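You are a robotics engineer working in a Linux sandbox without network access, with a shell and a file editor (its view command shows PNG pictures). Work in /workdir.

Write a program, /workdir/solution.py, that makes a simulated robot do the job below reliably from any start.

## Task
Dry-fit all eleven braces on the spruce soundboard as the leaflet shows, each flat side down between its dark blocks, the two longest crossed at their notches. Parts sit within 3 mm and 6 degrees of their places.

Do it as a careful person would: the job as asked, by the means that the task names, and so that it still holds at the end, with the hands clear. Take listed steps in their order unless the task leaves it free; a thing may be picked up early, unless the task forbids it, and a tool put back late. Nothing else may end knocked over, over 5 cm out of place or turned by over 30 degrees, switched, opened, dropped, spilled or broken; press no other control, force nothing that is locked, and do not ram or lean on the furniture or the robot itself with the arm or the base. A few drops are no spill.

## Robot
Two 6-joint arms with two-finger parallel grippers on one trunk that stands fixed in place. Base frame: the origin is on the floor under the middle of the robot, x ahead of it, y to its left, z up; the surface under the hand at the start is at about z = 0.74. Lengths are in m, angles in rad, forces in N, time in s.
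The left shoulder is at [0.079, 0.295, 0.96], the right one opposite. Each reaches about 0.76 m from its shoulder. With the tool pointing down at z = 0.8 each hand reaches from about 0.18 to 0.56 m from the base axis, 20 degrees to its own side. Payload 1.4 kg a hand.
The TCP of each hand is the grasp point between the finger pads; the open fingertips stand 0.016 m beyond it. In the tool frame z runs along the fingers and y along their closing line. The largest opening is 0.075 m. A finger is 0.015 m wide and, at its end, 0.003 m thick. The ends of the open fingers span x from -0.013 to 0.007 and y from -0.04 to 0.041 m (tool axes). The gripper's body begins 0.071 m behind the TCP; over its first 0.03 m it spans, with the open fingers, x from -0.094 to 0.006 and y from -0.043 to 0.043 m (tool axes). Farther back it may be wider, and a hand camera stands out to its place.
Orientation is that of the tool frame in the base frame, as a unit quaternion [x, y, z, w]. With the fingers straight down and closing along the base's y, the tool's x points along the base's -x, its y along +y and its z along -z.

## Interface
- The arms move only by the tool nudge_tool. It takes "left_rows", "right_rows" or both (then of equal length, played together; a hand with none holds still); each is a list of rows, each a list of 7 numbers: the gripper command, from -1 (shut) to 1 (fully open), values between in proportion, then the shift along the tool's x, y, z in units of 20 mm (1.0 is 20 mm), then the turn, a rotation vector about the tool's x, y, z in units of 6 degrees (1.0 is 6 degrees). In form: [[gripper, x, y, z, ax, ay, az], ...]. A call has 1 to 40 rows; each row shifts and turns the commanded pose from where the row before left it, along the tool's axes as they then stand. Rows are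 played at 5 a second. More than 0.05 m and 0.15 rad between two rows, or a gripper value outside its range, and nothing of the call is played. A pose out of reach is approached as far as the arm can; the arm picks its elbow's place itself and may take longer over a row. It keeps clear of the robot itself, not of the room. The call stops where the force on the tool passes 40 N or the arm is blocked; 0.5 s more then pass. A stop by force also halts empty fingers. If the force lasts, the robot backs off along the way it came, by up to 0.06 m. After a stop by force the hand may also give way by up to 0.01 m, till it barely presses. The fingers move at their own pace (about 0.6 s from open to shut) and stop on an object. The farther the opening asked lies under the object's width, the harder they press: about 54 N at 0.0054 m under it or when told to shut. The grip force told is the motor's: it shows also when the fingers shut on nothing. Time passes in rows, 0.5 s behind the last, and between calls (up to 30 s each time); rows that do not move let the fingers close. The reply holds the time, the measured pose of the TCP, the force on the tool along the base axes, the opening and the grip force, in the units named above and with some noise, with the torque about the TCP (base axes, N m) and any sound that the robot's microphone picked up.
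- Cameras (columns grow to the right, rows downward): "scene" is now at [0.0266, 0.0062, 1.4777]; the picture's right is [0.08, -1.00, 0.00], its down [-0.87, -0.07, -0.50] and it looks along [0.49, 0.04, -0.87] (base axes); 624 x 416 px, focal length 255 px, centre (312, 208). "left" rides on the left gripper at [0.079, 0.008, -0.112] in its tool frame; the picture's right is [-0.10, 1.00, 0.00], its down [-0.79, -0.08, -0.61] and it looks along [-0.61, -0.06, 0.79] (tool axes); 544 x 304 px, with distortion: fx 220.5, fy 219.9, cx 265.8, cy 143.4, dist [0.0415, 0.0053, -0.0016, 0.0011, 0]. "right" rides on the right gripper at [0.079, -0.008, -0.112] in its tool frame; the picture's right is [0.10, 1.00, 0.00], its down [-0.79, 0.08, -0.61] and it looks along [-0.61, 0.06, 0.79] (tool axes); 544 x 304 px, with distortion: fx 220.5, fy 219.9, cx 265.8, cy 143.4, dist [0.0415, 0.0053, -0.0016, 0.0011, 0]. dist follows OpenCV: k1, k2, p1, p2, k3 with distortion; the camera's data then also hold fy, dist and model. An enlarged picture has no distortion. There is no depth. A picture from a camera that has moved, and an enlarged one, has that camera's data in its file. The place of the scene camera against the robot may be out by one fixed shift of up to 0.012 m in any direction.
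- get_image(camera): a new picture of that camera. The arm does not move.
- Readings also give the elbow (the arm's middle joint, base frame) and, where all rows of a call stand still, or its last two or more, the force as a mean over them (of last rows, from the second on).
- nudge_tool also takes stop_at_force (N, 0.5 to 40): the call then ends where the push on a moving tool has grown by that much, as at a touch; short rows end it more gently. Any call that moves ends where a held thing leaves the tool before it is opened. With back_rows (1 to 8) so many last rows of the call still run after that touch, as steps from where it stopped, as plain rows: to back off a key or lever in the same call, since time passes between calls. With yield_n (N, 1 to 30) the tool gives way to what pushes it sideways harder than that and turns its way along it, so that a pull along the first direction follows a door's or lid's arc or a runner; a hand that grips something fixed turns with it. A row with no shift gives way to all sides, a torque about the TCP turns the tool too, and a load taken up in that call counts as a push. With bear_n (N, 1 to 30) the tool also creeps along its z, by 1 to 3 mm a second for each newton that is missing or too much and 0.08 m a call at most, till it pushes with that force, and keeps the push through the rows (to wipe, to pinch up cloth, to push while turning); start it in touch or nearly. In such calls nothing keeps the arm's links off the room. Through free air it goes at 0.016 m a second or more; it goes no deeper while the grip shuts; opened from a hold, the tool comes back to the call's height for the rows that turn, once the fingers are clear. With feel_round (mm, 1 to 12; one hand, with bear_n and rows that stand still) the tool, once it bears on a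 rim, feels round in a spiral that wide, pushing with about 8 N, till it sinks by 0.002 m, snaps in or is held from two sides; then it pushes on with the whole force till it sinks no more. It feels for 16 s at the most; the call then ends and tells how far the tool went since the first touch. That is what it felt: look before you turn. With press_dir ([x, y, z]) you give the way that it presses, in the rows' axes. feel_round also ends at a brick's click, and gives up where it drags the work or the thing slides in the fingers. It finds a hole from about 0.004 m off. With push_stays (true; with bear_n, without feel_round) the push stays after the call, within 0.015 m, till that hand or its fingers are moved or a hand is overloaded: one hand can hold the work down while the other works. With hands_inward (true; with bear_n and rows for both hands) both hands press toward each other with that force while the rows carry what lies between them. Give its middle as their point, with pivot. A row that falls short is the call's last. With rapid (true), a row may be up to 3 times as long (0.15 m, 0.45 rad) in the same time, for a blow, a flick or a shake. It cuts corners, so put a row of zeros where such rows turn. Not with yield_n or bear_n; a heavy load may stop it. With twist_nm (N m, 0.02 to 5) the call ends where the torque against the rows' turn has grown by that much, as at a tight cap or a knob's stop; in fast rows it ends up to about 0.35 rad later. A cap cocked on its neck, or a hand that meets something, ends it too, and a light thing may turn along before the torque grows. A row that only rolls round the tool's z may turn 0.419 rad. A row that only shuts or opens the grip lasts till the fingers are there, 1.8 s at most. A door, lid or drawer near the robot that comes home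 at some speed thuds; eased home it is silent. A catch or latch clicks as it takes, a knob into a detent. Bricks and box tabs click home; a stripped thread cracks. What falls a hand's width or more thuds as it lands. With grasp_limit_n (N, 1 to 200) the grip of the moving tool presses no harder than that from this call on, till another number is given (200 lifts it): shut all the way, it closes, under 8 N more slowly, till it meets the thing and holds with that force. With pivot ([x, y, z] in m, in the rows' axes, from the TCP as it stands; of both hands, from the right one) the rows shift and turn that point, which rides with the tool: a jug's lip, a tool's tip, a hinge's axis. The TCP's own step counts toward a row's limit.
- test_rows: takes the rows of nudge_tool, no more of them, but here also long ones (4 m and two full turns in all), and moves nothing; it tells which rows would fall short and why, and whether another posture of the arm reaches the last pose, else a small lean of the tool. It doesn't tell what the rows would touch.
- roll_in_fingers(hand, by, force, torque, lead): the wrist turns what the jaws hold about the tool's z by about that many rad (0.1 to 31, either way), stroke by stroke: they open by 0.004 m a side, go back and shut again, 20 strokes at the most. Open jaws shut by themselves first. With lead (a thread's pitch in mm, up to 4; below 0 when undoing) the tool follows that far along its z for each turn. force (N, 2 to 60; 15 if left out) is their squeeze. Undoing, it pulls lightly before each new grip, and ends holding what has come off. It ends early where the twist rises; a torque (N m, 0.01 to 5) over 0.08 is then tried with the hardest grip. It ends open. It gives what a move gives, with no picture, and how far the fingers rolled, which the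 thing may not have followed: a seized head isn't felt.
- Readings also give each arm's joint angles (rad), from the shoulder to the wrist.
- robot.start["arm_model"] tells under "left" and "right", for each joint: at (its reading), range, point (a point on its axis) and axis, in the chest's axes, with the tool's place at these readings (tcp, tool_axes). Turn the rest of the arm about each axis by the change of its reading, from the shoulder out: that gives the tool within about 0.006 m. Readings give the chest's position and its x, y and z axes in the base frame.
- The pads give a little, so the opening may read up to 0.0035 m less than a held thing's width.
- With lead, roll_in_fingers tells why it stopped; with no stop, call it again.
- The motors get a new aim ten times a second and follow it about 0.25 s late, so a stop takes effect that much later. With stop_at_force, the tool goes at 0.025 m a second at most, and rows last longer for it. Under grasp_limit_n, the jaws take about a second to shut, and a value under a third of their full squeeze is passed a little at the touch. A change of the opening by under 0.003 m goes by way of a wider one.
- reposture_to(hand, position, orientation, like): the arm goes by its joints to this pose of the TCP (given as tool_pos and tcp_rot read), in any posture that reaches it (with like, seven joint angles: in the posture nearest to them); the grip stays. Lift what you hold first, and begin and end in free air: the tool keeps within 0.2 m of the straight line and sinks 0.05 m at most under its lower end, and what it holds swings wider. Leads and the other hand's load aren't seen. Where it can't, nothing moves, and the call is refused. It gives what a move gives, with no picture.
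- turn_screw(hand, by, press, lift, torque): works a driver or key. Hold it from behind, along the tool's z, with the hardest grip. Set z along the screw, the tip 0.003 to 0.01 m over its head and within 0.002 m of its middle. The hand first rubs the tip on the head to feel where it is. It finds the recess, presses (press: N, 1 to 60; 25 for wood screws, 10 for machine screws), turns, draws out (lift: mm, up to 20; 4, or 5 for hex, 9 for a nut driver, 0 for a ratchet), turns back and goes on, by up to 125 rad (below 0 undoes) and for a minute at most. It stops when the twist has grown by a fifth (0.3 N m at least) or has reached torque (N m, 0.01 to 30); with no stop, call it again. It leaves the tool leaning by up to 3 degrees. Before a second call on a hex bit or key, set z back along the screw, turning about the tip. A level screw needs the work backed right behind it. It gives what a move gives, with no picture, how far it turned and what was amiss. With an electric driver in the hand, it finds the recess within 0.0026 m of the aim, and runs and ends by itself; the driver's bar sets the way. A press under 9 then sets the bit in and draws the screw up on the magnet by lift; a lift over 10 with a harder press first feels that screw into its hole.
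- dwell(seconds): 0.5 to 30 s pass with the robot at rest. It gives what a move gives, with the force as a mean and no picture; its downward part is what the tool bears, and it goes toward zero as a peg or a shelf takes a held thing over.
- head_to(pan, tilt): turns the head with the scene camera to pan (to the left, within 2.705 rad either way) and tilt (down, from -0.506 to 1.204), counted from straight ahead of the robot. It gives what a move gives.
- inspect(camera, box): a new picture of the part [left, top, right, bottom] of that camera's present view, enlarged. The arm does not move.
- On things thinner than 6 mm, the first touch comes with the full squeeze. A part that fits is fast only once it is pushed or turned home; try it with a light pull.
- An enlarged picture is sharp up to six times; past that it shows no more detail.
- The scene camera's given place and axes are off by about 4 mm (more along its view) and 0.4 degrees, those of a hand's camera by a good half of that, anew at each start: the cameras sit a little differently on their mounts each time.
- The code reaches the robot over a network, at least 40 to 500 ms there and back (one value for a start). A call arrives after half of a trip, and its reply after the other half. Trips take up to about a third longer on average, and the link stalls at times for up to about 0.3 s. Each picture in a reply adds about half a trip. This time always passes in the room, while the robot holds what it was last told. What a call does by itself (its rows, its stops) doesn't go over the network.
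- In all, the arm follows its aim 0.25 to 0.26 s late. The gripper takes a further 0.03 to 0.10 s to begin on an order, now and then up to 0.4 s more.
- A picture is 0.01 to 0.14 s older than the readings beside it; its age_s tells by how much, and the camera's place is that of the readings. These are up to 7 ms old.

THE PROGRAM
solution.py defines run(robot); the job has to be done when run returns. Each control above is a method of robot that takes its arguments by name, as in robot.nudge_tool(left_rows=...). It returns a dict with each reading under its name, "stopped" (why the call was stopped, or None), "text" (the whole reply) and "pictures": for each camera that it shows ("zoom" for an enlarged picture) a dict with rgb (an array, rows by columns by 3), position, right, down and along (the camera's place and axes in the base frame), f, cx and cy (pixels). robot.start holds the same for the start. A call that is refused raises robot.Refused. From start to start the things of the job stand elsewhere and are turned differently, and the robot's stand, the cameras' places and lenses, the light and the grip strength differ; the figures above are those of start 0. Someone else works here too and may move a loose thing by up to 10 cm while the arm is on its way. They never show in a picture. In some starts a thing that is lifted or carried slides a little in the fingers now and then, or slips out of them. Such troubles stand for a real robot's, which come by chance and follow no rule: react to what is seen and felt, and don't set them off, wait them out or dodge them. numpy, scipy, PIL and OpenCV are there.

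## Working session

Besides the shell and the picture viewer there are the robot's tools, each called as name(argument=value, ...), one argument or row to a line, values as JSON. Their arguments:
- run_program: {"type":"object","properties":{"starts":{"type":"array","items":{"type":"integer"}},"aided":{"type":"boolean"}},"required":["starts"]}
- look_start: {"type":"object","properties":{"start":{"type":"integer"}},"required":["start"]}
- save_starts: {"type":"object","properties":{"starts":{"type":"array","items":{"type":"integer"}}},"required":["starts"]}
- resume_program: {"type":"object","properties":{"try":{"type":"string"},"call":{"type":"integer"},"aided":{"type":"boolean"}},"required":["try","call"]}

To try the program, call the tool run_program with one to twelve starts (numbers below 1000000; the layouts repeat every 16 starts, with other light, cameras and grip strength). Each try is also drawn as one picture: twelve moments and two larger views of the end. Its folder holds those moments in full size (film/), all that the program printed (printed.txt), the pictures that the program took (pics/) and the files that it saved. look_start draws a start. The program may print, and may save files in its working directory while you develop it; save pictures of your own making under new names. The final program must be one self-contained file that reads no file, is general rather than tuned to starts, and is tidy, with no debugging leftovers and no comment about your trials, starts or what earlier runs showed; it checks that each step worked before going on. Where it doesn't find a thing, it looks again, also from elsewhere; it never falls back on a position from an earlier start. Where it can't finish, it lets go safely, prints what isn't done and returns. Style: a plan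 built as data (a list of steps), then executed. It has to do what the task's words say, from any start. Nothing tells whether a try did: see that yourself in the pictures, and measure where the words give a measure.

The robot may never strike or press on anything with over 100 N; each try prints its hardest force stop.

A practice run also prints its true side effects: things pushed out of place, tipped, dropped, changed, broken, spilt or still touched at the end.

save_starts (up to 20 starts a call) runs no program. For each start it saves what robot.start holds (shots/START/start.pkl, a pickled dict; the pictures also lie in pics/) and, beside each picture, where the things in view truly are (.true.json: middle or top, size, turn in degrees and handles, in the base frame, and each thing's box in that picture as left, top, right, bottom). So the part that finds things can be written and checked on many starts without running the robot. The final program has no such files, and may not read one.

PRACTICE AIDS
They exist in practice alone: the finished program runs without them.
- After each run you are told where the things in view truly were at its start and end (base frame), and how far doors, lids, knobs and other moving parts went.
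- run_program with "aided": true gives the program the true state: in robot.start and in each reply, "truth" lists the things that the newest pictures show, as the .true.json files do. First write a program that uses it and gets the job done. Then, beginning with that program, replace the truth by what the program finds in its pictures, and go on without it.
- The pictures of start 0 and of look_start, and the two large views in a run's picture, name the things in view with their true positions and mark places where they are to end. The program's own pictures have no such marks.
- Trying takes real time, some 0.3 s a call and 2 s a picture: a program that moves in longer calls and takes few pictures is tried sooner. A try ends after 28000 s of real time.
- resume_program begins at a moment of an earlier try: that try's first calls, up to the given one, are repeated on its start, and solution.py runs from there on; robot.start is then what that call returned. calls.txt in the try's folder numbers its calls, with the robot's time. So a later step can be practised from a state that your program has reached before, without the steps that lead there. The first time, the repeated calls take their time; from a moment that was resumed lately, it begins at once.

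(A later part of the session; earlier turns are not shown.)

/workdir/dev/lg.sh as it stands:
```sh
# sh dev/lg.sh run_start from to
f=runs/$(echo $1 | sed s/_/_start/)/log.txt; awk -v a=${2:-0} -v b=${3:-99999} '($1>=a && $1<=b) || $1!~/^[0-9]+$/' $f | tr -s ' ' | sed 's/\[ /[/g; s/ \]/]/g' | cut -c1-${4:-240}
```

run_program(
  starts=[0,7],
  aided=true,
)

```text
start 0: the program ran to its end; ended at 2603 s after 1263 calls; force stops 0; side effects: none; picture: runs/015_start0/film.png
truly, at the start (base frame, m): long cross brace middle [0.404, 0.364, 0.758], turned -5.0 degrees; thick shoulder bar middle [0.46, 0.407, 0.758], turned -5.0 degrees; short finger brace middle [0.294, 0.422, 0.756], turned -5.0 degrees; short tone bar middle [0.357, 0.528, 0.752], turned 84.0 degrees; long finger brace middle [0.403, 0.461, 0.756], turned -5.0 degrees; long finger brace middle [0.301, 0.47, 0.756], turned -5.0 degrees; short cross brace middle [0.387, -0.232, 0.758], turned -163.0 degrees; long tone bar middle [0.425, -0.423, 0.747], turned 152.0 degrees; short finger brace middle [0.295, -0.287, 0.756], turned 0.0 degrees; medium tone bar middle [0.59, -0.282, 0.753], turned 120.0 degrees; flat neck graft middle [0.312, -0.335, 0.754], turned 0.0 degrees; spruce soundboard middle [0.405, 0.05, 0.752], turned -90.0 degrees; grey brace board middle [0.408, 0.412, 0.747], turned -95.0 degrees; black brace board middle [0.4, -0.287, 0.747], turned -90.0 degrees; bracing leaflet middle [0.697, 0.024, 0.873], turned -91.0 degrees
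truly, at the end (base frame, m): long cross brace middle [0.379, 0.032, 0.768], turned -135.0 degrees; thick shoulder bar middle [0.405, 0.198, 0.768], turned 0.0 degrees; short finger brace middle [0.302, -0.006, 0.766], turned 135.0 degrees; short tone bar middle [0.425, -0.136, 0.766], turned 8.0 degrees; long finger brace middle [0.331, 0.033, 0.766], turned -45.0 degrees; long finger brace middle [0.48, 0.034, 0.766], turned -135.0 degrees; short cross brace middle [0.424, 0.038, 0.768], turned -45.0 degrees; long tone bar middle [0.398, -0.063, 0.767], turned -172.0 degrees; short finger brace middle [0.508, -0.007, 0.766], turned 45.0 degrees; medium tone bar middle [0.426, -0.099, 0.767], turned -172.0 degrees; flat neck graft middle [0.405, 0.238, 0.764], turned 0.0 degrees; grey brace board middle [0.408, 0.412, 0.747], turned -95.0 degrees; black brace board middle [0.4, -0.287, 0.747], turned -90.0 degrees; blue patch lead middle [0.538, -0.7, 0.743]
setback: the short cross brace does not go down between its blocks
setback: the short cross brace does not go down between its blocks
setback: the short finger brace does not go down between its blocks
setback: a pose was out of the left arm's reach
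setback: a pose was out of the right arm's reach
All eleven braces sit between their blocks.
end 2599.4 real 2226 cpu 174

start 7: the program ran to its end; ended at 723 s after 373 calls; force stops 0; side effects: br cross b is still touched; picture: runs/015_start7/film.png
truly, at the start (base frame, m): long cross brace middle [0.5, 0.342, 0.758], turned 10.0 degrees; thick shoulder bar middle [0.543, 0.399, 0.758], turned 10.0 degrees; short finger brace middle [0.378, 0.37, 0.756], turned 10.0 degrees; short tone bar middle [0.647, 0.491, 0.746], turned -57.0 degrees; long finger brace middle [0.488, 0.415, 0.753], turned 22.0 degrees; long finger brace middle [0.373, 0.418, 0.756], turned 10.0 degrees; short cross brace middle [0.483, -0.225, 0.758], turned -3.0 degrees; long tone bar middle [0.542, -0.276, 0.757], turned -3.0 degrees; short finger brace middle [0.375, -0.268, 0.756], turned -3.0 degrees; medium tone bar middle [0.391, -0.419, 0.747], turned 137.0 degrees; flat neck graft middle [0.556, -0.444, 0.744], turned 63.0 degrees; grey brace board middle [0.492, 0.39, 0.747], turned -80.0 degrees; black brace board middle [0.48, -0.273, 0.747], turned -93.0 degrees
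truly, at the end (base frame, m): long cross brace middle [0.479, 0.032, 0.768], turned -135.0 degrees; thick shoulder bar middle [0.543, 0.399, 0.758], turned 10.0 degrees; short finger brace middle [0.378, 0.37, 0.756], turned 10.0 degrees; short tone bar middle [0.647, 0.491, 0.746], turned -57.0 degrees; long finger brace middle [0.488, 0.415, 0.753], turned 22.0 degrees; long finger brace middle [0.373, 0.418, 0.756], turned 10.0 degrees; short cross brace middle [0.525, 0.038, 0.867], turned -45.0 degrees; long tone bar middle [0.542, -0.276, 0.757], turned -3.0 degrees; short finger brace middle [0.375, -0.268, 0.756], turned -3.0 degrees; medium tone bar middle [0.391, -0.419, 0.747], turned 137.0 degrees; flat neck graft middle [0.556, -0.444, 0.744], turned 63.0 degrees; spruce soundboard middle [0.505, 0.05, 0.752], turned -90.0 degrees; grey brace board middle [0.492, 0.39, 0.747], turned -80.0 degrees; black brace board middle [0.48, -0.273, 0.747], turned -93.0 degrees
setback: the short cross brace does not go down between its blocks
setback: no clear way for the left arm
setback: no clear way for the left arm
setback: no clear way for the left arm
setback: no clear way for the left arm
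setback: no clear way for the left arm
setback: no clear way for the left arm
setback: no clear way for the left arm
setback: no clear way for the left arm
setback: no clear way for the left arm
setback: no clear way for the left arm
setback: no clear way for the left arm
setback: no clear way for the left arm
setback: no clear way for the left arm
setback: no clear way for the left arm
setback: no clear way for the left arm
setback: no clear way for the left arm
setback: no clear way for the left arm
setback: no clear way for the left arm
setback: no clear way for the left arm
setback: no clear way for the left arm
setback: no clear way for the left arm
setback: no clear way for the left arm
setback: no clear way for the left arm
setback: no clear way for the left arm
setback: no clear way for the left arm
setback: no clear way for the left arm
setback: no clear way for the left arm
setback: no clear way for the left arm
setback: no clear way for the left arm
setback: no clear way for the left arm
setback: no clear way for the left arm
setback: no clear way for the left arm
setback: no clear way for the left arm
setback: no clear way for the left arm
setback: no clear way for the left arm
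Not fitted: short cross brace, flat neck graft, thick shoulder bar, long tone bar, medium tone bar, short tone bar, long finger brace, long finger brace, short finger brace, short finger brace
end 722.6 real 582 cpu 48
```

```bash
cd /workdir; ls runs/015_start0/pics | wc -l; rm -rf runs/*/pics; sh dev/lg.sh 015_7 0 330 200
```

```text
1070
 16 16 survey ........... board [501.1 53.1]
 51 112 survey ........... board [-0. 0. -0.]
 51 112 calib left 12 [0.4 0.4 0.5 1.2 1.7 1.3]
 86 203 survey ........... board [0. -0. 0.]
 86 203 calib right 11 [1.1 1. 1.3 4.1 6.3 2.9]
 86 203 == PICK long cross brace L+0/-0 q0 roll0 c0.0 [495.3 346.2 750.3]
 91 220 examine 99%204,96%92,99%159 286/294 321/331 226/235 0.85 moved [0.5 -0.1 0.2 0. 0.7] roll -0 drift [-1.2 -0.1 -0.4] TRUE d[-5 4 1] t0(0)
 93 228 home 1 [1.4 -1. 6.5] [1.1 -0.4 0.9]
 97 237 home 3 [-0.1 1.1 -2.3] [-0.3 0.9 0.]
 98 240 close: off [0.2 1. -0.] gap 7.0 of 8.0 F 41.8
 100 245 == INSERT
 104 254 inhand 98%525,98%345,68%194 60/69 88/94 0/0 0.52 slid [0.3 -0.6 0.2 -1.5 -0.2] ends [4. -2.4 3.3 71.8 73.2] TRUE d[-4 3 0] t0(0)
 106 266 creep h21.0 ends [0.4 0.5 1.1 21.1 21.1] F [-1.7, 2.2, -0.5]
 106 266 home 0 [-0.3 0.8 1.1] [-0.3 0.8 1.1]
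 107 270 creep h9.5 ends [0.2 0.3 1. 11.4 10.4] F [-0.5, -0.1, -0.9]
 110 270 inhand 98%351,95%451,65%203 55/69 92/93 0/0 0.54 slid [0.2 -0.2 0.1 -1. 0.6] ends [0. 0.1 0.6 10.2 11.] TRUE d[-4 3 0] t0(0)
 113 277 home 3 [-0.3 0.3 2.1] [0.3 0.2 0.6]
 114 282 creep h1.1 ends [0.5 0.3 -0.1 0.4 -1.4] F [-1.4, 1.9, 0.0]
 115 285 creep h-3.0 ends [0.3 -0.2 0.3 -0.4 -1.8] F [-1.5, 1.7, 1.5]
 118 285 inhand 98%323,97%421,67%204 66/70 86/87 0/0 0.53 slid [-0.2 0.2 0.1 -1.3 0.9] ends [-0.1 -0.3 -0. -1.2 -0.9] TRUE d[-4 3 -1] t0(0)
 127 302 examine 99%468,95%476,96%487 116/117 186/212 223/237 0.76 SEAT [-0.3 0.4 -0.5 0.3 1.] roll 0 drift [0.2 -0.8 0.6] TRUE d[-4 3 1] t0(0)
 137 313 survey X.......... board [0. 0. 0.]
 137 313 == PICK short cross brace R+0/-0 q0 roll0 c0.0 [479.5 -222.6 750.2]
 143 341 examine 97%310,0%0,97%343 265/271 265/293 220/221 0.84 moved [0.1 0. -0.5 0. 2.1] roll 0 drift [1.3 0.2 -0.7] TRUE d[-3 3 1] t0(1)
 146 350 home 2 [-0.9 -0.4 4.4] [-0. 0.3 -1.3]
 149 358 home 2 [-1.8 0.5 -3.3] [-0.4 -0.8 -1.3]
 150 361 close: off [0.4 -0.8 1.3] gap 7.2 of 8.0 F 27.6
 152 366 == HANDOVER L+127/48 q0 roll0 c0.0 [498. -79.6 803.3]
 156 373 inhand 99%449,99%332,96%69 54/59 128/142 0/0 0.54 slid [0.2 -0.5 -1. -0.6 -0.8] ends [-1. -2.8 -3.8 6.6 9.5] TRUE d[-5 4 2] t8(9)
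 160 396 home 1 [0.2 1.8 0.5] [-0.1 0.5 1.]
 161 400 close: off [-0.4 0.2 -1.1] gap 6.8 of 8.0 F 43.8
 165 415 == INSERT
 169 419 inhand 95%641,99%369,82%357 17/25 272/278 52/56 0.79 slid [0. 0.3 0. -4.6 -3.2] ends [-0.5 8.4 3.1 81.9 87.7] TRUE d[-3 3 1] t1(1)
 169 419 SLID [0. 0.2 -3.9 0.2 -0.3 -0.1]
 171 429 creep h21.0 ends [3.3 3. 4.1 14.8 18.5] F [-1.3, 0.3, 0.4]
 173 432 home 2 [-2.5 1.8 -1.6] [-0.4 0.1 0.5]
 176 432 inhand 78%648,97%541,83%382 17/25 256/268 122/153 0.76 slid [0. -0.4 -0.2 -1. 0.] ends [0.5 2.9 3.7 18.9 20.1] TRUE d[-3 3 0] t0(0)
 176 432 home 0 [-0.4 0.1 0.1] [-0.4 0.1 0.1]
 177 439 creep h12.1 ends [-1.7 1.8 1.4 15.8 12.1] F [0.3, -0.3, 0.2]
 178 444 creep h4.2 ends [-2. 3.9 3.1 9.7 6.7] F [0.1, -0.2, 0.9]
 179 447 creep h4.0 ends [-1.8 4.7 2.1 8.3 6.] F [-1.9, 0.4, 1.7]
 180 450 creep h4.0 ends [-1.9 0.8 -1. 7.8 4.9] F [0.0, 0.7, -1.0]
 181 453 creep h4.0 ends [-2.8 -0.3 -1.6 6.6 4.2] F [-0.8, 1.1, -1.0]
 182 457 creep h0.0 ends [-5.3 1. -0.8 10.5 4.4] F [-0.4, 0.7, 0.3]
 183 460 creep h-3.0 ends [-6.4 1.7 -0.1 10.7 2.8] F [-0.4, -0.8, 0.0]
 186 460 inhand 66%669,97%558,79%334 16/21 259/265 87/141 0.75 slid [-0.5 0.4 0.3 5.2 -0.1] ends [-6.7 1.3 -0.2 15.8 2.8] TRUE d[-3 3 0] t3(3)
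 186 460 SLID [-0.5 0.3 2.5 0.3 1. -0.]
 186 460 NOTDOWN
 191 468 inhand 94%614,99%334,82%359 16/24 277/286 54/54 0.77 slid [0.1 -0.2 -0.1 2.2 -0.5] ends [0.3 4.1 1.4 94.3 88.3] TRUE d[-2 6 7] t1(1)
 193 479 creep h21.0 ends [-1.7 5.3 4.1 22.3 20.8] F [-0.9, 0.5, -0.1]
 195 482 home 2 [0.9 -1.8 0.8] [1.2 -0.3 0.6]
 198 482 inhand 83%621,99%540,83%373 17/25 245/260 114/149 0.74 slid [0.2 -0.4 -0. -1.1 0.1] ends [-0.8 -0.2 1. 22. 21.1] TRUE d[-2 3 1] t0(0)
 202 490 home 4 [2.4 1. 1.1] [0.1 -0.7 -0.]
 203 495 creep h12.0 ends [-1.2 6.9 5.4 15.1 12.9] F [-0.5, 0.2, 0.5]
 204 500 creep h5.0 ends [-1.7 6.5 5. 8.2 6.4] F [-2.7, -0.1, 0.7]
 205 503 creep h4.0 ends [-1.6 4.5 2.5 8. 5.8] F [-1.7, 0.4, 0.8]
 206 506 creep h4.0 ends [-1.6 0.9 -0.8 8.6 5.9] F [-1.4, -0.4, 0.2]
 207 510 creep h4.0 ends [-2. 2.6 1.9 8.2 5.1] F [-0.8, 0.1, 1.1]
 208 513 creep h-0.0 ends [-2. 2.8 1.4 8.4 3.9] F [-2.1, 0.0, 0.7]
 209 517 creep h-3.0 ends [-2.1 2.8 0.9 5.4 1.1] F [-0.9, 1.3, 1.0]
 212 517 inhand 64%639,98%550,77%323 13/18 253/263 87/144 0.73 slid [0.8 2.1 -0.1 15.2 -1.2] ends [-1. 4.9 0.5 20.3 0.1] TRUE d[-4 3 0] t4(4)
 212 517 SLID [0.5 1. 7. 0.1 3.2 -0.4]
 212 517 NOTDOWN
 217 526 inhand 95%593,99%338,81%369 17/25 272/284 47/55 0.77 slid [-0. -0.1 0. 1.5 -0.1] ends [3.2 8.3 3. 102.7 86.6] TRUE d[-6 6 11] t1(3)
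 219 536 creep h21.0 ends [-1.3 8.1 7.5 23.2 21.3] F [-0.8, 0.4, 0.0]
 221 539 home 2 [-0.6 -1.2 1.3] [0.1 -0.2 -0.7]
 224 539 inhand 84%592,98%537,85%375 13/25 247/259 115/150 0.75 slid [-0.7 -1.4 -0.3 -1.9 0.2] ends [-2.2 4.6 5.8 18.2 19.6] TRUE d[-5 0 9] t4(0)
 229 549 home 5 [1.3 -0.8 -0.5] [-0.6 0.8 -0.8]
 230 554 creep h12.0 ends [-4.6 5.4 5.1 23.4 18.2] F [-0.4, 0.2, -0.8]
 231 557 creep h10.4 ends [-3.4 7.3 6.4 18.9 15.2] F [-0.1, 0.1, -0.3]
 232 560 creep h7.3 ends [-4.4 2.6 2.1 18.5 13.8] F [-1.0, -0.3, 0.6]
 233 564 creep h6.0 ends [-4. 0.9 0.9 17.3 12.6] F [-0.1, 0.3, -0.5]
 234 567 creep h4.7 ends [-3.1 -0.4 0.1 15.8 11.5] F [-0.2, 0.0, -0.3]
 235 570 creep h3.6 ends [-3. 3.8 2.5 12.6 9.2] F [-0.8, 0.5, -0.5]
 236 573 creep h1.3 ends [-3.9 0.8 1.1 11.7 6.8] F [-1.2, 0.5, -0.4]
 239 573 inhand 76%594,98%525,80%340 15/24 247/256 108/146 0.72 slid [0.4 -0.3 0.2 0.3 0.1] ends [-3.2 -0.3 0.7 12.2 7.2] TRUE d[-4 3 1] t1(1)
 239 573 NOTDOWN
 241 580 SETBACK the short cross brace does not go down between its blocks
 245 585 SETBACK no clear way for the left arm
 245 585 survey X.......... board [0. 0. 0.]
 249 589 SETBACK no clear way for the left arm
 249 589 survey X.......... board [0. 0. 0.]
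 253 593 SETBACK no clear way for the left arm
 253 593 survey X.......... board [0. 0. 0.]
 257 598 SETBACK no clear way for the left arm
 257 598 survey X.......... board [0. 0. 0.]
 261 602 SETBACK no clear way for the left arm
 261 602 survey X.......... board [0. 0. 0.]
 265 606 SETBACK no clear way for the left arm
 265 606 survey X.......... board [0. 0. 0.]
 269 610 SETBACK no clear way for the left arm
 269 610 survey X.......... board [0. 0. 0.]
 273 615 SETBACK no clear way for the left arm
 273 615 survey X.......... board [0. 0. 0.]
 277 619 SETBACK no clear way for the left arm
 277 619 survey X.......... board [0. 0. 0.]
 281 623 SETBACK no clear way for the left arm
 281 623 survey X.......... board [0. 0. 0.]
 285 628 SETBACK no clear way for the left arm
 285 628 survey X.......... board [0. 0. 0.]
 289 632 SETBACK no clear way for the left arm
 289 632 survey X.......... board [0. 0. 0.]
 293 636 SETBACK no clear way for the left arm
 293 636 survey X.......... board [0. 0. 0.]
 297 641 SETBACK no clear way for the left arm
 297 641 survey X.......... board [0. 0. 0.]
 301 645 SETBACK no clear way for the left arm
 301 645 survey X.......... board [0. 0. 0.]
 305 649 SETBACK no clear way for the left arm
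 305 649 survey X.......... board [0. 0. 0.]
 309 654 SETBACK no clear way for the left arm
 309 654 survey X.......... board [0. 0. 0.]
 313 658 SETBACK no clear way for the left arm
 313 658 survey X.......... board [0. 0. 0.]
 317 662 SETBACK no clear way for the left arm
 317 662 survey X.......... board [0. 0. 0.]
 321 666 SETBACK no clear way for the left arm
 321 666 survey X.......... board [0. 0. 0.]
 325 671 SETBACK no clear way for the left arm
 325 671 survey X.......... board [0. 0. 0.]
 329 675 SETBACK no clear way for the left arm
 329 675 survey X.......... board [0. 0. 0.]
```

```bash
cd /workdir && sh dev/lg.sh 015_0 0 480 170
```

```text
 16 21 survey ........... board [410.4 43.5]
 51 109 survey ........... board [0. 0. -0.]
 51 109 calib left 12 [0.5 0.5 0.2 2.1 1.8 1.2]
 86 194 survey ........... board [-0. -0. -0.]
 86 194 calib right 12 [0.5 0.5 0.3 2. 1.9 0.8]
 86 194 == PICK long cross brace L+0/-0 q0 roll0 c0.0 [408.9 358.9 750.3]
 92 214 examine 99%143,0%0,96%184 322/332 294/327 218/224 0.82 moved [0.2 0.2 0.3 0.6 0.9] roll -1 drift [-1.2 0.3 -0.3] TRUE d[5 -5 1] t0(1)
 97 226 home 4 [0.7 -0.7 6.5] [-1. -0.6 -1.9]
 100 234 home 2 [-0.4 1.6 3.9] [1. 0.9 -0.9]
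 101 236 close: off [-0.9 1. 1.] gap 7.1 of 8.0 F 32.2
 103 242 == INSERT
 108 252 inhand 99%494,96%300,93%333 53/65 84/84 126/136 0.65 slid [-0.2 0. 0.3 -1.4 -1.3] ends [4.1 -1.6 2.1 72.5 73.6] TRUE d[6 -6 1] t1(1)
 110 261 creep h21.0 ends [0.1 1.4 1.2 22.5 21.] F [-0.7, 0.5, -0.4]
 112 264 home 2 [-0.7 1. 1.7] [0.6 -0.1 1.5]
 113 268 creep h9.5 ends [-2.1 1.6 -1. 8.6 9.2] F [-0.1, -0.1, 0.0]
 116 268 inhand 99%268,93%362,94%257 54/67 74/82 137/183 0.59 slid [0. 0.1 -0.5 -0.4 -2.9] ends [-1.9 1.4 -2. 7.4 6.4] TRUE d[6 -7 2] t1(0)
 121 278 home 5 [-1.1 -1.5 -1.6] [-0.7 -0.3 -1.3]
 122 283 creep h1.0 ends [1.4 -0.3 -0.5 5.1 6.9] F [-1.4, 1.2, -0.2]
 123 286 creep h-2.0 ends [1. -1.4 -2. 4.3 4.3] F [-0.8, 0.2, 0.1]
 126 286 inhand 98%290,95%363,96%249 50/66 80/82 121/173 0.57 slid [0. 0. 0.2 -0.8 -0.1] ends [1.1 -1.3 -1.7 3.8 4.8] TRUE d[6 -7 1] t1(1)
 126 286 NOTDOWN
 131 294 inhand 99%466,97%320,94%314 58/65 82/84 126/152 0.62 slid [0.3 -0.3 0.6 0. -1.1] ends [1.5 2.2 2.5 66.1 66.9] TRUE d[5 -6 1] t0(1)
 133 304 creep h21.0 ends [1.4 -1.4 -0.5 28.1 28.6] F [0.4, -0.1, 0.0]
 136 309 home 3 [1.2 0.8 8.4] [0.2 0.3 -1.5]
 137 313 creep h9.5 ends [-0.8 1.6 1.1 5.1 4.9] F [0.5, -0.6, 0.3]
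 140 313 inhand 99%278,94%352,97%243 48/67 79/82 134/183 0.60 slid [-0.1 0.6 0.9 -0.3 -0.3] ends [-0.7 2. 2.6 4.8 5.2] TRUE d[5 -6 0] t0(1)
 147 326 home 7 [-2.3 1.4 -3.5] [0.1 0.8 -1.2]
 148 330 creep h1.0 ends [1. -1.1 -1.3 6.3 6.8] F [-0.5, 1.1, -0.7]
 149 334 creep h-1.4 ends [-0.3 -2.1 -2.6 4.8 5.4] F [-0.9, 0.8, 0.4]
 152 334 inhand 99%292,95%363,97%246 44/68 72/81 131/170 0.59 slid [-0. -0.1 0. 0.4 -0.8] ends [0.1 -2.6 -2.6 5.1 4.7] TRUE d[5 -6 0] t1(1)
 152 334 NOTDOWN
 157 341 inhand 99%456,96%318,96%301 61/66 82/86 132/151 0.61 slid [0.1 -0.7 -0.3 -0.4 0.7] ends [-0.1 0.9 0.4 66.2 66.2] TRUE d[5 -6 0] t0(0)
 159 352 creep h21.0 ends [-0.8 -0.7 -0.8 25.2 27.2] F [0.1, 0.2, 0.4]
 162 356 home 3 [0.5 -0. 6.2] [0.6 0.9 0.5]
 163 360 creep h9.5 ends [-4.1 1.9 -0.3 6.2 4.] F [-0.6, 0.6, 0.1]
 166 360 inhand 99%266,95%339,94%250 38/66 80/81 152/180 0.61 slid [-0.1 0.5 0.2 0.6 0.] ends [-3.1 1.8 0.4 6.9 4.5] TRUE d[5 -6 1] t0(0)
 168 366 home 2 [-2. -0.3 -2.8] [-0.2 0.1 -1.1]
 169 370 creep h1.0 ends [-0.1 -0.3 -0.7 2.1 4.9] F [0.9, -1.6, -0.3]
 170 374 creep h-3.0 ends [-0.8 -0.1 0.1 -0.1 1.1] F [-0.7, 1.5, 1.0]
 173 374 inhand 98%256,94%346,98%244 42/66 72/76 116/157 0.58 slid [-0.2 -0.4 0.1 1.1 -1.6] ends [-1.2 -0.5 0.1 0.6 -0.9] TRUE d[5 -7 0] t0(0)
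 182 390 examine 97%422,93%360,95%445 86/91 172/211 268/311 0.74 SEAT [-1.2 -0.7 -0.1 0.2 1.2] roll 1 drift [0.1 0.1 -0.3] TRUE d[5 -7 1] t0(1)
 192 401 survey X.......... board [0. -0. 0.]
 192 401 == PICK short cross brace R+0/0 q0 roll0 c0.1 [392.7 -238.7 750.3]
 197 416 examine 95%260,93%304,95%368 245/249 296/301 213/218 0.88 moved [-0.2 0.5 -0. 1.2 -0.2] roll -0 drift [-0.2 -0.1 -0.6] TRUE d[5 -7 1] t0(0)
 199 423 home 1 [-0.8 -0.4 3.8] [1. 0.2 -0.4]
 200 428 home 0 [0.2 -0.5 -0.8] [0.2 -0.5 -0.8]
 201 430 close: off [-0. -0.5 0.8] gap 7.1 of 8.0 F 44.6
 203 436 == INSERT
 207 442 inhand 99%501,98%153,88%299 60/60 69/75 0/0 0.52 slid [0.4 -0.1 -0.2 0.1 0.1] ends [-3.9 1.3 -2.9 74.9 73.6] TRUE d[5 -7 1] t1(1)
 209 453 creep h21.0 ends [-0.6 2.8 2.6 22.3 22.7] F [0.8, 0.9, -0.4]
 210 454 home 1 [0.9 0.1 2.5] [-0.4 0.3 0.7]
 213 454 inhand 96%465,97%299,86%284 59/60 73/73 14/20 0.54 slid [-0. -0.1 0.1 0.4 -0.4] ends [0.4 3. 4.5 20.9 20.2] TRUE d[6 -6 2] t0(0)
 218 465 home 5 [-0.5 0.1 0.6] [0.1 0.6 -0.4]
 219 470 creep h12.0 ends [-1.7 1.4 1.2 9.1 11.3] F [0.1, 0.2, -0.6]
 220 474 creep h4.0 ends [-1.8 1.8 0.9 7.7 8.9] F [-0.1, -0.7, -0.8]
 221 478 creep h4.0 ends [-2. 0.6 -1. 7.3 8.7] F [-2.4, -2.6, 0.4]
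 222 481 creep h4.0 ends [-2.4 -0.8 -1.5 8. 8.4] F [-0.6, -2.0, 2.8]
 223 484 creep h4.0 ends [-3. 0.1 -1.8 7.5 8.9] F [0.5, 1.1, 3.0]
 224 488 creep h0.2 ends [-4.2 0.3 -1.8 7.3 8.3] F [-2.7, -1.0, 2.9]
 225 490 creep h-0.2 ends [-2.5 -0.1 -1.8 7.5 8.4] F [-0.5, 0.1, 2.5]
 228 490 inhand 97%436,97%306,86%280 61/61 71/73 8/10 0.52 slid [0. -0.4 0.1 -0.3 0.] ends [-3.1 -0.7 -1.9 7.5 8.8] TRUE d[6 -6 1] t1(0)
 228 490 NOTDOWN
 233 498 inhand 98%499,99%148,85%248 60/60 71/79 0/0 0.51 slid [0.1 0.4 0.1 -0.5 0.6] ends [-2.8 2.9 0.7 55.1 58.] TRUE d[5 -6 2] t2(1)
 235 508 creep h21.0 ends [-3.1 4.6 2.9 18.8 20.3] F [-1.2, 0.9, 0.5]
 238 512 home 3 [2.1 -2.4 -0.4] [-0.7 -0.7 -1.2]
 241 512 inhand 97%463,96%309,87%289 60/60 71/71 10/16 0.51 slid [-0.1 -0.1 -0.1 0.6 -0.2] ends [-2.1 4.7 3.5 19.6 19.7] TRUE d[1 -9 13] t1(0)
 247 524 home 6 [1.1 -1.8 -0.4] [0.5 -0.1 0.4]
 248 529 creep h12.4 ends [1.6 2.5 3. 20.5 18.1] F [-1.9, -2.0, -0.1]
 249 532 creep h11.3 ends [-0.9 0.5 1.3 20.4 18.2] F [0.4, 1.4, -0.4]
 250 535 creep h11.3 ends [-1.3 0.4 -1.1 16.4 14.8] F [3.1, 1.6, -0.1]
 251 539 creep h7.6 ends [1.8 -5.2 -3.9 16.3 14.8] F [-4.2, -4.3, -0.3]
 252 542 creep h7.6 ends [-1.4 -0.1 -1.2 11.8 9.] F [-1.2, -1.8, -0.3]
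 253 546 creep h2.4 ends [-0.7 -1.6 -3.6 10.2 8.7] F [0.7, 1.8, 1.9]
 254 549 creep h1.4 ends [-1.3 -2.7 -3.4 10.9 8.9] F [0.1, -0.1, 1.4]
 257 549 inhand 98%433,97%298,86%279 55/61 70/73 7/9 0.51 slid [0. -0. -0. -0.2 -0.2] ends [-0.7 -2.9 -3.2 10.4 8.4] TRUE d[5 -6 2] t0(1)
 257 549 NOTDOWN
 262 556 inhand 99%493,99%151,88%273 59/60 67/73 0/0 0.51 slid [-0. 0.1 0. -0.9 0.3] ends [-1.3 -1.2 -2. 69.4 68.2] TRUE d[6 -3 14] t2(1)
 264 567 creep h21.0 ends [0. 3.6 2.6 26.6 25.8] F [0.8, 1.1, 0.1]
 266 570 home 2 [1. 0.7 6.2] [0.9 -0.8 1.]
 269 570 inhand 98%467,97%305,87%280 61/61 73/73 15/19 0.55 slid [0.1 -0.1 0.1 -0.1 -0.1] ends [-0.3 5. 5.5 21.8 20.1] TRUE d[5 -6 2] t1(0)
 277 584 home 8 [-0.3 -1. 1.] [-0.7 -1.2 -2.7]
 278 589 creep h12.0 ends [-0.7 4.8 4.4 15. 16.7] F [1.4, 0.7, -1.5]
 279 593 creep h7.9 ends [-0.7 2.2 1. 14.8 17.1] F [0.9, 0.6, 0.1]
 280 596 creep h8.0 ends [-1. -2.4 -2.7 15.5 16.9] F [0.4, 0.4, 0.1]
 281 600 creep h8.2 ends [-2. -1.7 -3.1 12.5 14.] F [-3.6, -4.0, 0.4]
 282 603 creep h5.3 ends [-1.2 -0.9 -1.4 7.3 9.9] F [-0.8, -1.3, -0.4]
 283 607 creep h0.6 ends [1. -1.9 -1. 7.4 9.5] F [-3.8, -2.9, 0.5]
 284 610 creep h0.5 ends [0.7 -2.9 -2.3 7.6 9.5] F [-1.1, -1.0, -0.3]
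 287 610 inhand 98%432,97%301,87%283 56/60 71/72 4/7 0.53 slid [-0.1 0.2 -0.1 -0.5 0.1] ends [-0.5 -3.3 -3.5 7.1 10.] TRUE d[5 -6 2] t1(1)
 287 610 NOTDOWN
 289 617 SETBACK the short cross brace does not go down between its blocks
 304 637 survey X.......... board [0. 0. 0.]
 304 637 == PUT [530. -480. 740.]
 308 649 inhand 93%370,0%0,81%183 55/61 170/172 85/108 0.75 slid [-0.8 -0.2 0.2 -2.8 -0.8] ends [-1.1 -3.3 -2.6 86.1 93.9] TRUE d[5 -7 1] t1(2)
 310 660 creep h6.0 ends [-1.5 1.3 0.4 5.5 5.5] F [0.9, -0.6, -0.6]
 311 662 home 1 [-1.4 -0.9 0.5] [0.2 0.3 1.1]
 312 665 creep h-2.0 ends [0.8 -3.1 -2.8 1.3 2.2] F [-0.7, 0.1, -0.1]
 326 681 survey X.......... board [-0. -0. -0.]
 326 681 == PICK short cross brace R+0/-0 q0 roll0 c0.1 [534.2 -480.8 740.4]
 331 700 examine 0%0,0%0,0%0 297/302 305/306 184/221 0.87 moved [0.5 -0.3 0.9 1.8 3.1] roll -1 drift [-0.8 0.4 0.3] TRUE d[6 -6 3] t0(0)
 333 708 home 1 [0.4 0.3 5.] [1.1 1.5 1.3]
 337 717 home 3 [2.2 -2.1 1.] [0.4 0.2 -0.4]
 338 720 close: off [0.3 0.2 0.4] gap 7.1 of 8.0 F 35.5
 340 725 == INSERT
 345 735 inhand 99%459,99%350,90%303 55/60 140/146 0/0 0.63 slid [0.1 0.4 0.4 -0. -0.5] ends [-4.9 2.9 -1.7 73.2 72.1] TRUE d[4 -6 2] t0(1)
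 347 746 creep h21.0 ends [0.6 3.8 3.3 21.2 21.] F [-0.6, -0.9, 0.3]
 347 746 home 0 [-0.4 0.4 1.1] [-0.4 0.4 1.1]
 350 746 inhand 98%319,97%406,90%280 50/56 137/142 3/10 0.62 slid [-0.1 0.3 -0.3 0.7 -0.5] ends [0.1 4. 2.8 22.1 20.8] TRUE d[5 -7 1] t1(0)
 357 758 home 7 [-0.1 0.2 1.5] [0.3 0.6 -0.8]
 358 763 creep h12.0 ends [0.4 2.5 1.4 12.5 12.7] F [-1.4, -1.3, -0.3]
 359 768 creep h4.6 ends [1.3 1.1 0.7 6.2 7.1] F [-5.6, -4.0, 0.2]
 360 771 creep h4.0 ends [-1.4 1.8 -1.3 3.8 5.6] F [-0.7, 0.1, 0.1]
 361 774 creep h4.0 ends [-1.5 -0.3 -1.9 3.1 3.7] F [2.9, 1.5, -0.2]
 362 777 creep h4.0 ends [-0.9 0.7 -1.7 4.3 6.2] F [-1.6, -1.0, -0.3]
 363 781 creep h0.0 ends [-1.5 0.9 -0.9 0.2 2.1] F [-0.9, -0.4, -0.5]
 364 784 creep h-3.0 ends [0.8 0.2 -0.4 0.2 1.8] F [-4.1, -3.0, 1.5]
 367 784 inhand 98%291,97%420,90%275 55/56 133/133 10/15 0.63 slid [-0.1 0.2 0.1 2.8 -1.8] ends [-0.4 0.7 -0.7 3.4 0.1] TRUE d[5 -6 2] t1(1)
 367 784 NOTDOWN
 372 792 inhand 97%436,99%334,88%254 47/56 137/148 0/0 0.62 slid [0.1 0.1 -0. -0.1 0.3] ends [-0.5 0.8 -0.6 61.1 58.6] TRUE d[5 -7 2] t1(1)
 374 802 creep h21.0 ends [-2.5 5.3 2.4 18.6 18.6] F [-1.8, -1.1, -0.1]
 376 806 home 2 [1.3 -2. -1.4] [1. -0.8 0.4]
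 379 806 inhand 98%319,97%413,88%277 51/56 141/145 5/9 0.62 slid [-0. -0.1 -0. -0.2 -0.1] ends [-1.4 3.7 3.2 20.1 20.7] TRUE d[5 -8 9] t1(0)
 387 821 home 8 [0.8 -0.9 0.4] [-2.8 -1.6 -3.5]
 388 826 creep h12.0 ends [-0.9 3.4 2.3 14.4 13.4] F [-2.7, -1.9, 0.1]
 389 830 creep h5.9 ends [-0.6 1.7 1.4 9.8 9.2] F [-0.7, -0.7, 0.0]
 390 834 creep h4.0 ends [-0.2 -0.5 -1.2 10.8 9.9] F [0.2, 0.3, 0.2]
 391 837 creep h4.0 ends [0. -0.9 -1.2 9.2 9.7] F [-3.9, -2.4, -0.2]
 392 840 creep h4.0 ends [2.6 -2.3 -1.4 9.7 9.5] F [-1.9, -2.4, 1.2]
 393 843 creep h1.6 ends [0.2 -4. -5.1 8.5 9.3] F [3.4, 2.2, 2.9]
 394 846 creep h0.9 ends [1.1 -4.2 -4.1 9.1 8.6] F [0.4, 1.1, 0.8]
 397 846 inhand 98%314,96%410,88%278 51/56 137/141 3/4 0.63 slid [0. 0. -0.1 -0.8 1.3] ends [-0.5 -4. -4.3 8.4 10.1] TRUE d[5 -7 2] t1(2)
 397 846 NOTDOWN
 402 853 inhand 98%442,98%332,87%254 45/56 137/147 0/0 0.62 slid [0.1 0.1 0. -0.2 0.1] ends [-0. 0.4 0.5 60.4 63.5] TRUE d[4 -7 2] t2(1)
 404 864 creep h21.0 ends [1. 4.9 4.2 22.7 21.] F [-1.2, -1.0, 0.2]
 407 868 home 3 [-0.9 0.4 1.8] [-0.1 1.1 0.6]
 410 868 inhand 98%319,97%405,89%279 48/56 139/142 5/12 0.61 slid [-0.1 -0.1 -0. 0.1 -0.5] ends [1.1 2.5 3.2 21.1 20.9] TRUE d[5 -6 2] t1(0)
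 412 874 home 2 [0.3 1.6 1.] [0.3 0.3 -0.2]
 413 878 creep h12.0 ends [-1.4 4.3 1.8 10.8 12.4] F [-2.5, -0.7, 0.0]
 414 883 creep h4.0 ends [0.8 2.7 2.9 8.3 10.3] F [2.0, 1.4, 1.0]
 415 886 creep h4.0 ends [0. 1.2 0.4 7.4 10.6] F [0.2, -0.1, 0.9]
 416 890 creep h4.0 ends [-1.8 0.5 -1.5 2.3 5.4] F [-3.1, -2.8, 0.1]
 417 893 creep h4.0 ends [-1.2 0.9 -0.8 1.1 3.8] F [-0.4, -0.8, 0.1]
 418 896 creep h0.0 ends [-1.7 1.2 -0.7 0.9 3.6] F [0.9, 0.7, 1.3]
 419 900 creep h-3.0 ends [0.1 0. -0.9 0.6 3.6] F [2.1, 2.2, 1.9]
 422 900 inhand 98%291,96%410,88%269 55/56 134/134 9/14 0.62 slid [-0.1 0.1 -0. 3. -2.9] ends [-0.5 0.9 -0.4 3.5 0.1] TRUE d[5 -7 2] t1(1)
 422 900 NOTDOWN
 424 907 SETBACK the short cross brace does not go down between its blocks
 439 924 survey X.......... board [0. 0. 0.]
 439 924 == PUT [365. -460. 740.]
 443 935 inhand 0%0,0%0,88%320 47/61 138/138 221/258 0.77 slid [0.7 -0.2 0.2 -3.2 0.9] ends [3.5 -0.5 1. 88.2 92.] TRUE d[5 -6 0] t1(1)
 445 946 creep h6.0 ends [0.4 0. 0.2 8. 7.8] F [-0.3, -0.1, -0.1]
 446 948 home 1 [-0.4 0.1 2.9] [-0.5 0.2 0.5]
 447 952 creep h-2.0 ends [-0.8 0.3 0.7 0.4 0.4] F [0.1, 0.0, 1.9]
 461 966 survey X.......... board [0. -0. -0.]
 461 966 == PICK short cross brace R-9/-0 q0 roll0 c0.0 [366.5 -461. 740.]
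 466 983 examine 0%0,87%51,0%0 266/266 292/300 171/207 0.86 moved [0.4 -0.4 -0.3 1.2 1.] roll 1 drift [0.1 0.3 0.1] TRUE d[5 -6 1] t0(1)
 469 991 home 2 [-0.2 0.4 5.2] [-0.2 -0.2 -2.1]
 472 999 home 2 [-2.2 0.1 -2.] [1. -0.6 -0.7]
 473 1002 close: off [-1.2 -0. 0.7] gap 7.1 of 8.0 F 38.0
 475 1008 == INSERT
 479 1015 inhand 98%419,99%401,90%292 57/59 147/154 0/0 0.63 slid [-0.4 -0. 0.1 0.6 0.2] ends [-6.1 -1.5 -0. 77.2 74.6] TRUE d[5 -6 1] t1(1)
```

```bash
cd /workdir && ls runs; grep -n "def creep" -B32 -A30 /tmp/src_old/e_arm.py; grep -n "def insert" -A75 /tmp/src_old/g_work.py
```

```text
002_start1
003_start3
004_start3
005_start0
005_start12
005_start4
005_start6
006_start3
006_start4
007_start4
008_start0
008_start1
008_start2
008_start3
008_start4
008_start5
008_start6
008_start7
009_start10
009_start11
009_start12
009_start13
009_start14
009_start15
009_start8
009_start9
010_start0
010_start3
010_start9
011_start0
011_start9
012_start0
012_start12
012_start17
012_start3
012_start5
012_start7
013_start0
013_start3
013_start5
013_start7
014_start7
015_start0
015_start7
184-                rows.append([round(2 * self.opening / self.WIDEST - 1, 2), *row.tolist()])
185-            try:
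186-                self.readings.update(self.robot.nudge_tool(**{self.hand + "_rows": rows}, **options))
187-                hitch = self.readings["stopped"]
188-            except self.robot.Refused as refusal:
189-                hitch = refusal
190-            if hitch or np.linalg.norm(offset(self.command, self.as_read()) * [1, 1, 1, 0.2, 0.2, 0.2]) > 0.025:
191-                self.command = self.as_read()
192-                raise Setback(f"the {self.hand} arm did not get there: {hitch or 'it fell short'}")
193-
194-    def set_opening(self, opening):
195-        self.opening = float(opening)
196-        self.play([inverse(self.hand, self.command)[0]] * 5, grasp_limit_n=self.SQUEEZE)
197-
198-    def grips(self, width):
199-        """Whether the shut fingers hold something of that width."""
200-        return max(width - 4 * MM, 1.5 * MM) < self.sense("finger_gap") < width + 1.5 * MM
201-
202-    def line(self, start, goal, pace):
203-        """Poses along the straight way, pace (m) apart."""
204-        change = offset(start, goal)
205-        count = int(max(np.linalg.norm(change[:3]) / pace, np.linalg.norm(change[3:]) / (4 * pace))) + 1
206-        return [between(start, goal, (i + 1) / count) for i in range(count)]
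207-
208-    def follow(self, poses, tremor=0.0, **options):
209-        """Goes through poses. A tremor (rad) keeps the joints from sticking, so that they follow closely."""
210-        swings = tremor * (-1.0) ** np.arange(len(poses))
211-        self.play([self.joints_for(T) + swing * self.SHAKE for T, swing in zip(poses, swings)], **options)
212-
213-    def glide(self, goal, pace=0.015):
214-        self.follow(self.line(self.aim, goal, pace))
215-
216:    def creep(self, goal, pace=MM):
217-        """Goes straight and slowly, under a slight tremor that dies away at the end."""
218-        poses = self.line(self.aim, goal, pace)
219-        self.follow(poses + [goal] * 8, np.r_[np.full(len(poses) + 4, 0.013), 0.01, 0.007, 0.004, 0])
220-
221-    def settle(self, goal):
222-        """Comes to rest on a pose in free air, under a tremor that dies away."""
223-        poses = self.line(self.aim, goal, 0.01)
224-        self.follow(poses + [goal] * 16, np.r_[np.zeros(len(poses)), np.linspace(0.028, 0.006, 15), 0])
225-
226-    def swing(self, start, goal, tuck):
227-        """Poses of a level swing about the shoulder from start to goal, drawn in by tuck (m) on the way."""
228-        q0, q1 = (inverse(self.hand, T)[0] for T in (start, goal))
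229-        headings = [q[0] + q[5] for q in (q0, q1)]
230-        tilts = [pose(rot(-heading * EZ) @ T[:3, :3]) for heading, T in zip(headings, (start, goal))]
231-        bulk = self.bulk()
232-        lows = [apply(T, bulk)[:, 2].min() for T in (start, goal)]
233-        poses = []
234-        for part in np.linspace(0, 1, int(np.abs(q1 - q0) @ [10, 8, 8, 3, 3, 6] + 80 * tuck) + 2):
235-            q = q0 + part * (q1 - q0)
236-            R = rot((q[0] + q[5]) * EZ) @ between(*tilts, part)[:3, :3]
237-            inward = -tuck * min(1.0, 2 * math.sin(math.pi * part)) * rot(q[0] * EZ) @ EX
238-            T = pose(R, apply(forward(self.hand, q), WRIST_IN_TOOL) + inward - R @ WRIST_IN_TOOL)
239-            poses.append(shifted(T, (np.interp(part, (0, 1), lows) - apply(T, bulk)[:, 2].min()) * EZ))
240-        return poses
241-
242-    def travel(self, goal, ground):
243-        """Goes up, across and down to a pose, clear of what stands on the table."""
244-        start, end = self.lifted(self.aim), self.lifted(goal)
245-        bulk = self.bulk()
246-
188:    def insert(self, arm, seat):
189-        """Lowers the held brace between its blocks, and lets go once it is down."""
190-        brace, shape = arm.load, arm.load.shape
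191-
192-        def tool_at(height, aside=np.zeros(3)):
193-            return carrying(shape, shifted(seat, height * EZ + aside), arm.hold)
194-
195-        arm.travel(arm.lifted(tool_at(0)), self.bench.ground)
196-        self.look_in_hand(arm)
197-        arm.settle(tool_at(0.025))
198-        self.look_in_hand(arm)
199-        arm.creep(tool_at(-4 * MM), 1.5 * MM)
200-        aside = np.zeros(3)
201-        for _ in range(5):
202-            self.look_in_hand(arm)
203-            miss = (arm.T - tool_at(0))[:3, 3]
204-            if miss[2] < 1.3 * MM:
205-                break
206-            aside -= miss * [1, 1, 0]
207-            arm.creep(tool_at(-5 * MM, aside))
208-        self.let_go(arm, seat, 0.012)
209-        arm.opening = arm.WIDEST
210-        arm.glide(arm.lifted(arm.aim))
211-        self.examine(arm, brace)
212-        if not sits(shape, brace.T, seat):
213-            raise Setback(f"the {shape.name} is not down between its blocks")
214-        brace.T = seat
215-
216-    def hand_over(self, giver, T, pick):
217-        brace, taker = giver.load, pick.arm
218-        giver.travel(T @ inv(giver.hold), self.bench.ground)
219-        self.look_in_hand(giver)
220-        goal = giver.T @ giver.hold @ pick.grip
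221-        taker.opening = pick.width + 0.024
222-        taker.travel(goal @ STAND_OFF, self.bench.ground)
223-        taker.settle(between(goal, goal @ STAND_OFF, 0.6))
224-        taker.creep(goal, 2.5 * MM)
225-        self.close_on(brace, pick, goal)
226-        giver.set_opening(giver.sense("finger_gap") + 0.02)
227-        giver.load = None
228-        giver.glide(giver.aim @ STAND_OFF, 8 * MM)
229-        giver.park(self.bench.ground)
230-
231-    def drag(self, brace, arm, touch, shift):
232-        arm.opening = arm.WIDEST
233-        arm.travel(arm.lifted(brace.T @ touch), self.bench.ground)
234-        self.examine(arm, brace)
235-        pressed = shifted(brace.T @ touch, -4 * MM * EZ)
236-        arm.opening = 0.0
237-        arm.settle(shifted(pressed, 0.02 * EZ))
238-        arm.creep(pressed, 2 * MM)
239-        arm.creep(shifted(pressed, 1.2 * shift), 2 * MM)
240-
241-    # ------------------------------------------------------------ the job
242-
243-    def fit_brace(self, slot):
244-        for _ in range(4):
245-            if self.bench.seated_in(slot):
246-                return
247-            try:
248-                self.perform(self.next_steps(slot))
249-            except Setback as setback:
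250-                print(setback)
251-                for arm in self.arms.values():
252-                    if arm.load is not None and arm.sense("finger_gap") < 1.5 * MM:
253-                        arm.load.held, arm.load = False, None
254-            self.survey()
255-        raise Setback(f"the {slot.shape.name} could not be seated")
256-
257-    def next_steps(self, slot):
258-        for arm in self.arms.values():
259-            if arm.load is not None:
260-                return Planner(self.arms, self.bench, arm.load, slot, self.random).from_hand(arm, arm.hold).steps
261-        seated = [self.bench.seated_in(other) for other in LEAFLET_ORDER]
262-        loose = [brace for brace in self.bench.lying() if brace.shape is slot.shape and brace not in seated]
263-        best = cheapest(Planner(self.arms, self.bench, brace, slot, self.random).from_table() for brace in loose)
```

```bash
cd /workdir && sh dev/lg.sh 012_0 0 330 150 | grep -v "^ *[0-9]* *[0-9]* survey" | head -70
```

```text
 43 106 calib left 12 [0.4 0.7 0.3 2.6 2.2 0.8]
 70 188 calib right 12 [0.4 0.3 0.3 1.6 1.4 1.]
 70 188 == PICK long cross brace L+0/-0 q0 roll0 c0.0 [409.4 358.8 750.3]
 76 199 examine 236/244 224/234 308/321 0.84 0.78 0.84 moved [0.4 0.2 0.6 0.4 1.1] roll -0 drift [-0.8 -0.5 -0.6] TRUE d[5 -6] z750-766(751-767) t0
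 80 217 close: off [0.1 -0.6 -2. -3. 2.7 2.2] gap 7.1 of 8.0 F 31.5
 81 219 == INSERT
 84 225 inhand 52/66 85/85 0.46 0.63 slid [-0.7 0.2 0.5 -0.1 0.] ends [3.1 -4.2 0.7 41.7 42.5] TRUE d[6 -7] z800-817(802-818) t1
 85 230 settle ends [-0.3 1.2 1.2 25.5 25.5] F [-0.2, 1.1, 0.2]
 87 230 inhand 48/67 84/84 0.46 0.64 slid [0.2 -0.2 0.2 -0.1 -0.1] ends [0.2 1.3 1.3 25.5 25.8] TRUE d[6 -7] z784-801(785-802) t1
 88 237 creep ends [-0.4 -0.2 -0.1 0.9 0.7] F [1.2, 0.4, 3.0]
 90 237 inhand 40/66 79/79 0.41 0.61 slid [0.1 0.4 0.1 -0.4 -0.2] ends [0.3 0.2 0.3 0.1 0.7] TRUE d[6 -6] z760-776(760-777) t0
 97 251 examine 88/89 151/204 276/314 0.64 0.57 0.77 moved [-0.1 0.6 1.4 1.5 1.5] roll 3 drift [0.4 0.2 -0.2] SEAT [-0.1 0.6 1.4 1.5 1.5] TRUE d[5 -6]
 107 260 == PICK short cross brace R+42/0 q0 roll0 c0.1 [393.3 -238.8 750.3]
 112 276 examine 198/199 179/180 300/302 0.83 0.82 0.87 moved [-0.1 0.7 -0.3 1.4 -0.3] roll -0 drift [-0.6 -0.7 0.] TRUE d[6 -7] z750-766(751-767) t0
 116 295 close: off [-0.5 1. -1.2 -1.7 -3.1 2.6] gap 7.1 of 8.0 F 26.2
 117 297 == INSERT
 120 303 inhand 55/61 8/26 0.51 0.23 slid [0.3 -0. -0.1 -0.1 0.1] ends [-7.3 11.1 0.3 44.1 42.1] TRUE d[6 -5] z760-834(802-819) t12
 121 308 settle ends [-2.4 9.9 6. 24. 20.9] F [0.7, 1.5, 0.4]
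 123 308 inhand 50/60 6/24 0.55 0.32 slid [-0.6 -0.6 -0.5 0. -0.] ends [-2.8 10.1 6.2 23.5 20.2] TRUE d[6 -5] z761-801(780-798) t5
 124 316 creep ends [-1.8 9. 5.1 21.4 15.7] F [-1.3, 0.0, 7.6]
 126 316 inhand 49/61 13/24 0.51 0.38 slid [-0.2 -0.1 0.4 0.1 -0.2] ends [-2.5 7.7 4.8 23. 16.7] TRUE d[5 -5] z772-797(777-797) t2
 127 320 SETBACK the right arm did not get there: it fell short
 127 320 creep ends [-0.8 4.9 1.7 21.7 14.8] F [-3.6, -3.9, 6.1]
 128 329 SETBACK the right arm did not get there: it fell short
 128 329 GIVE UP the right arm did not get there: it fell short
```

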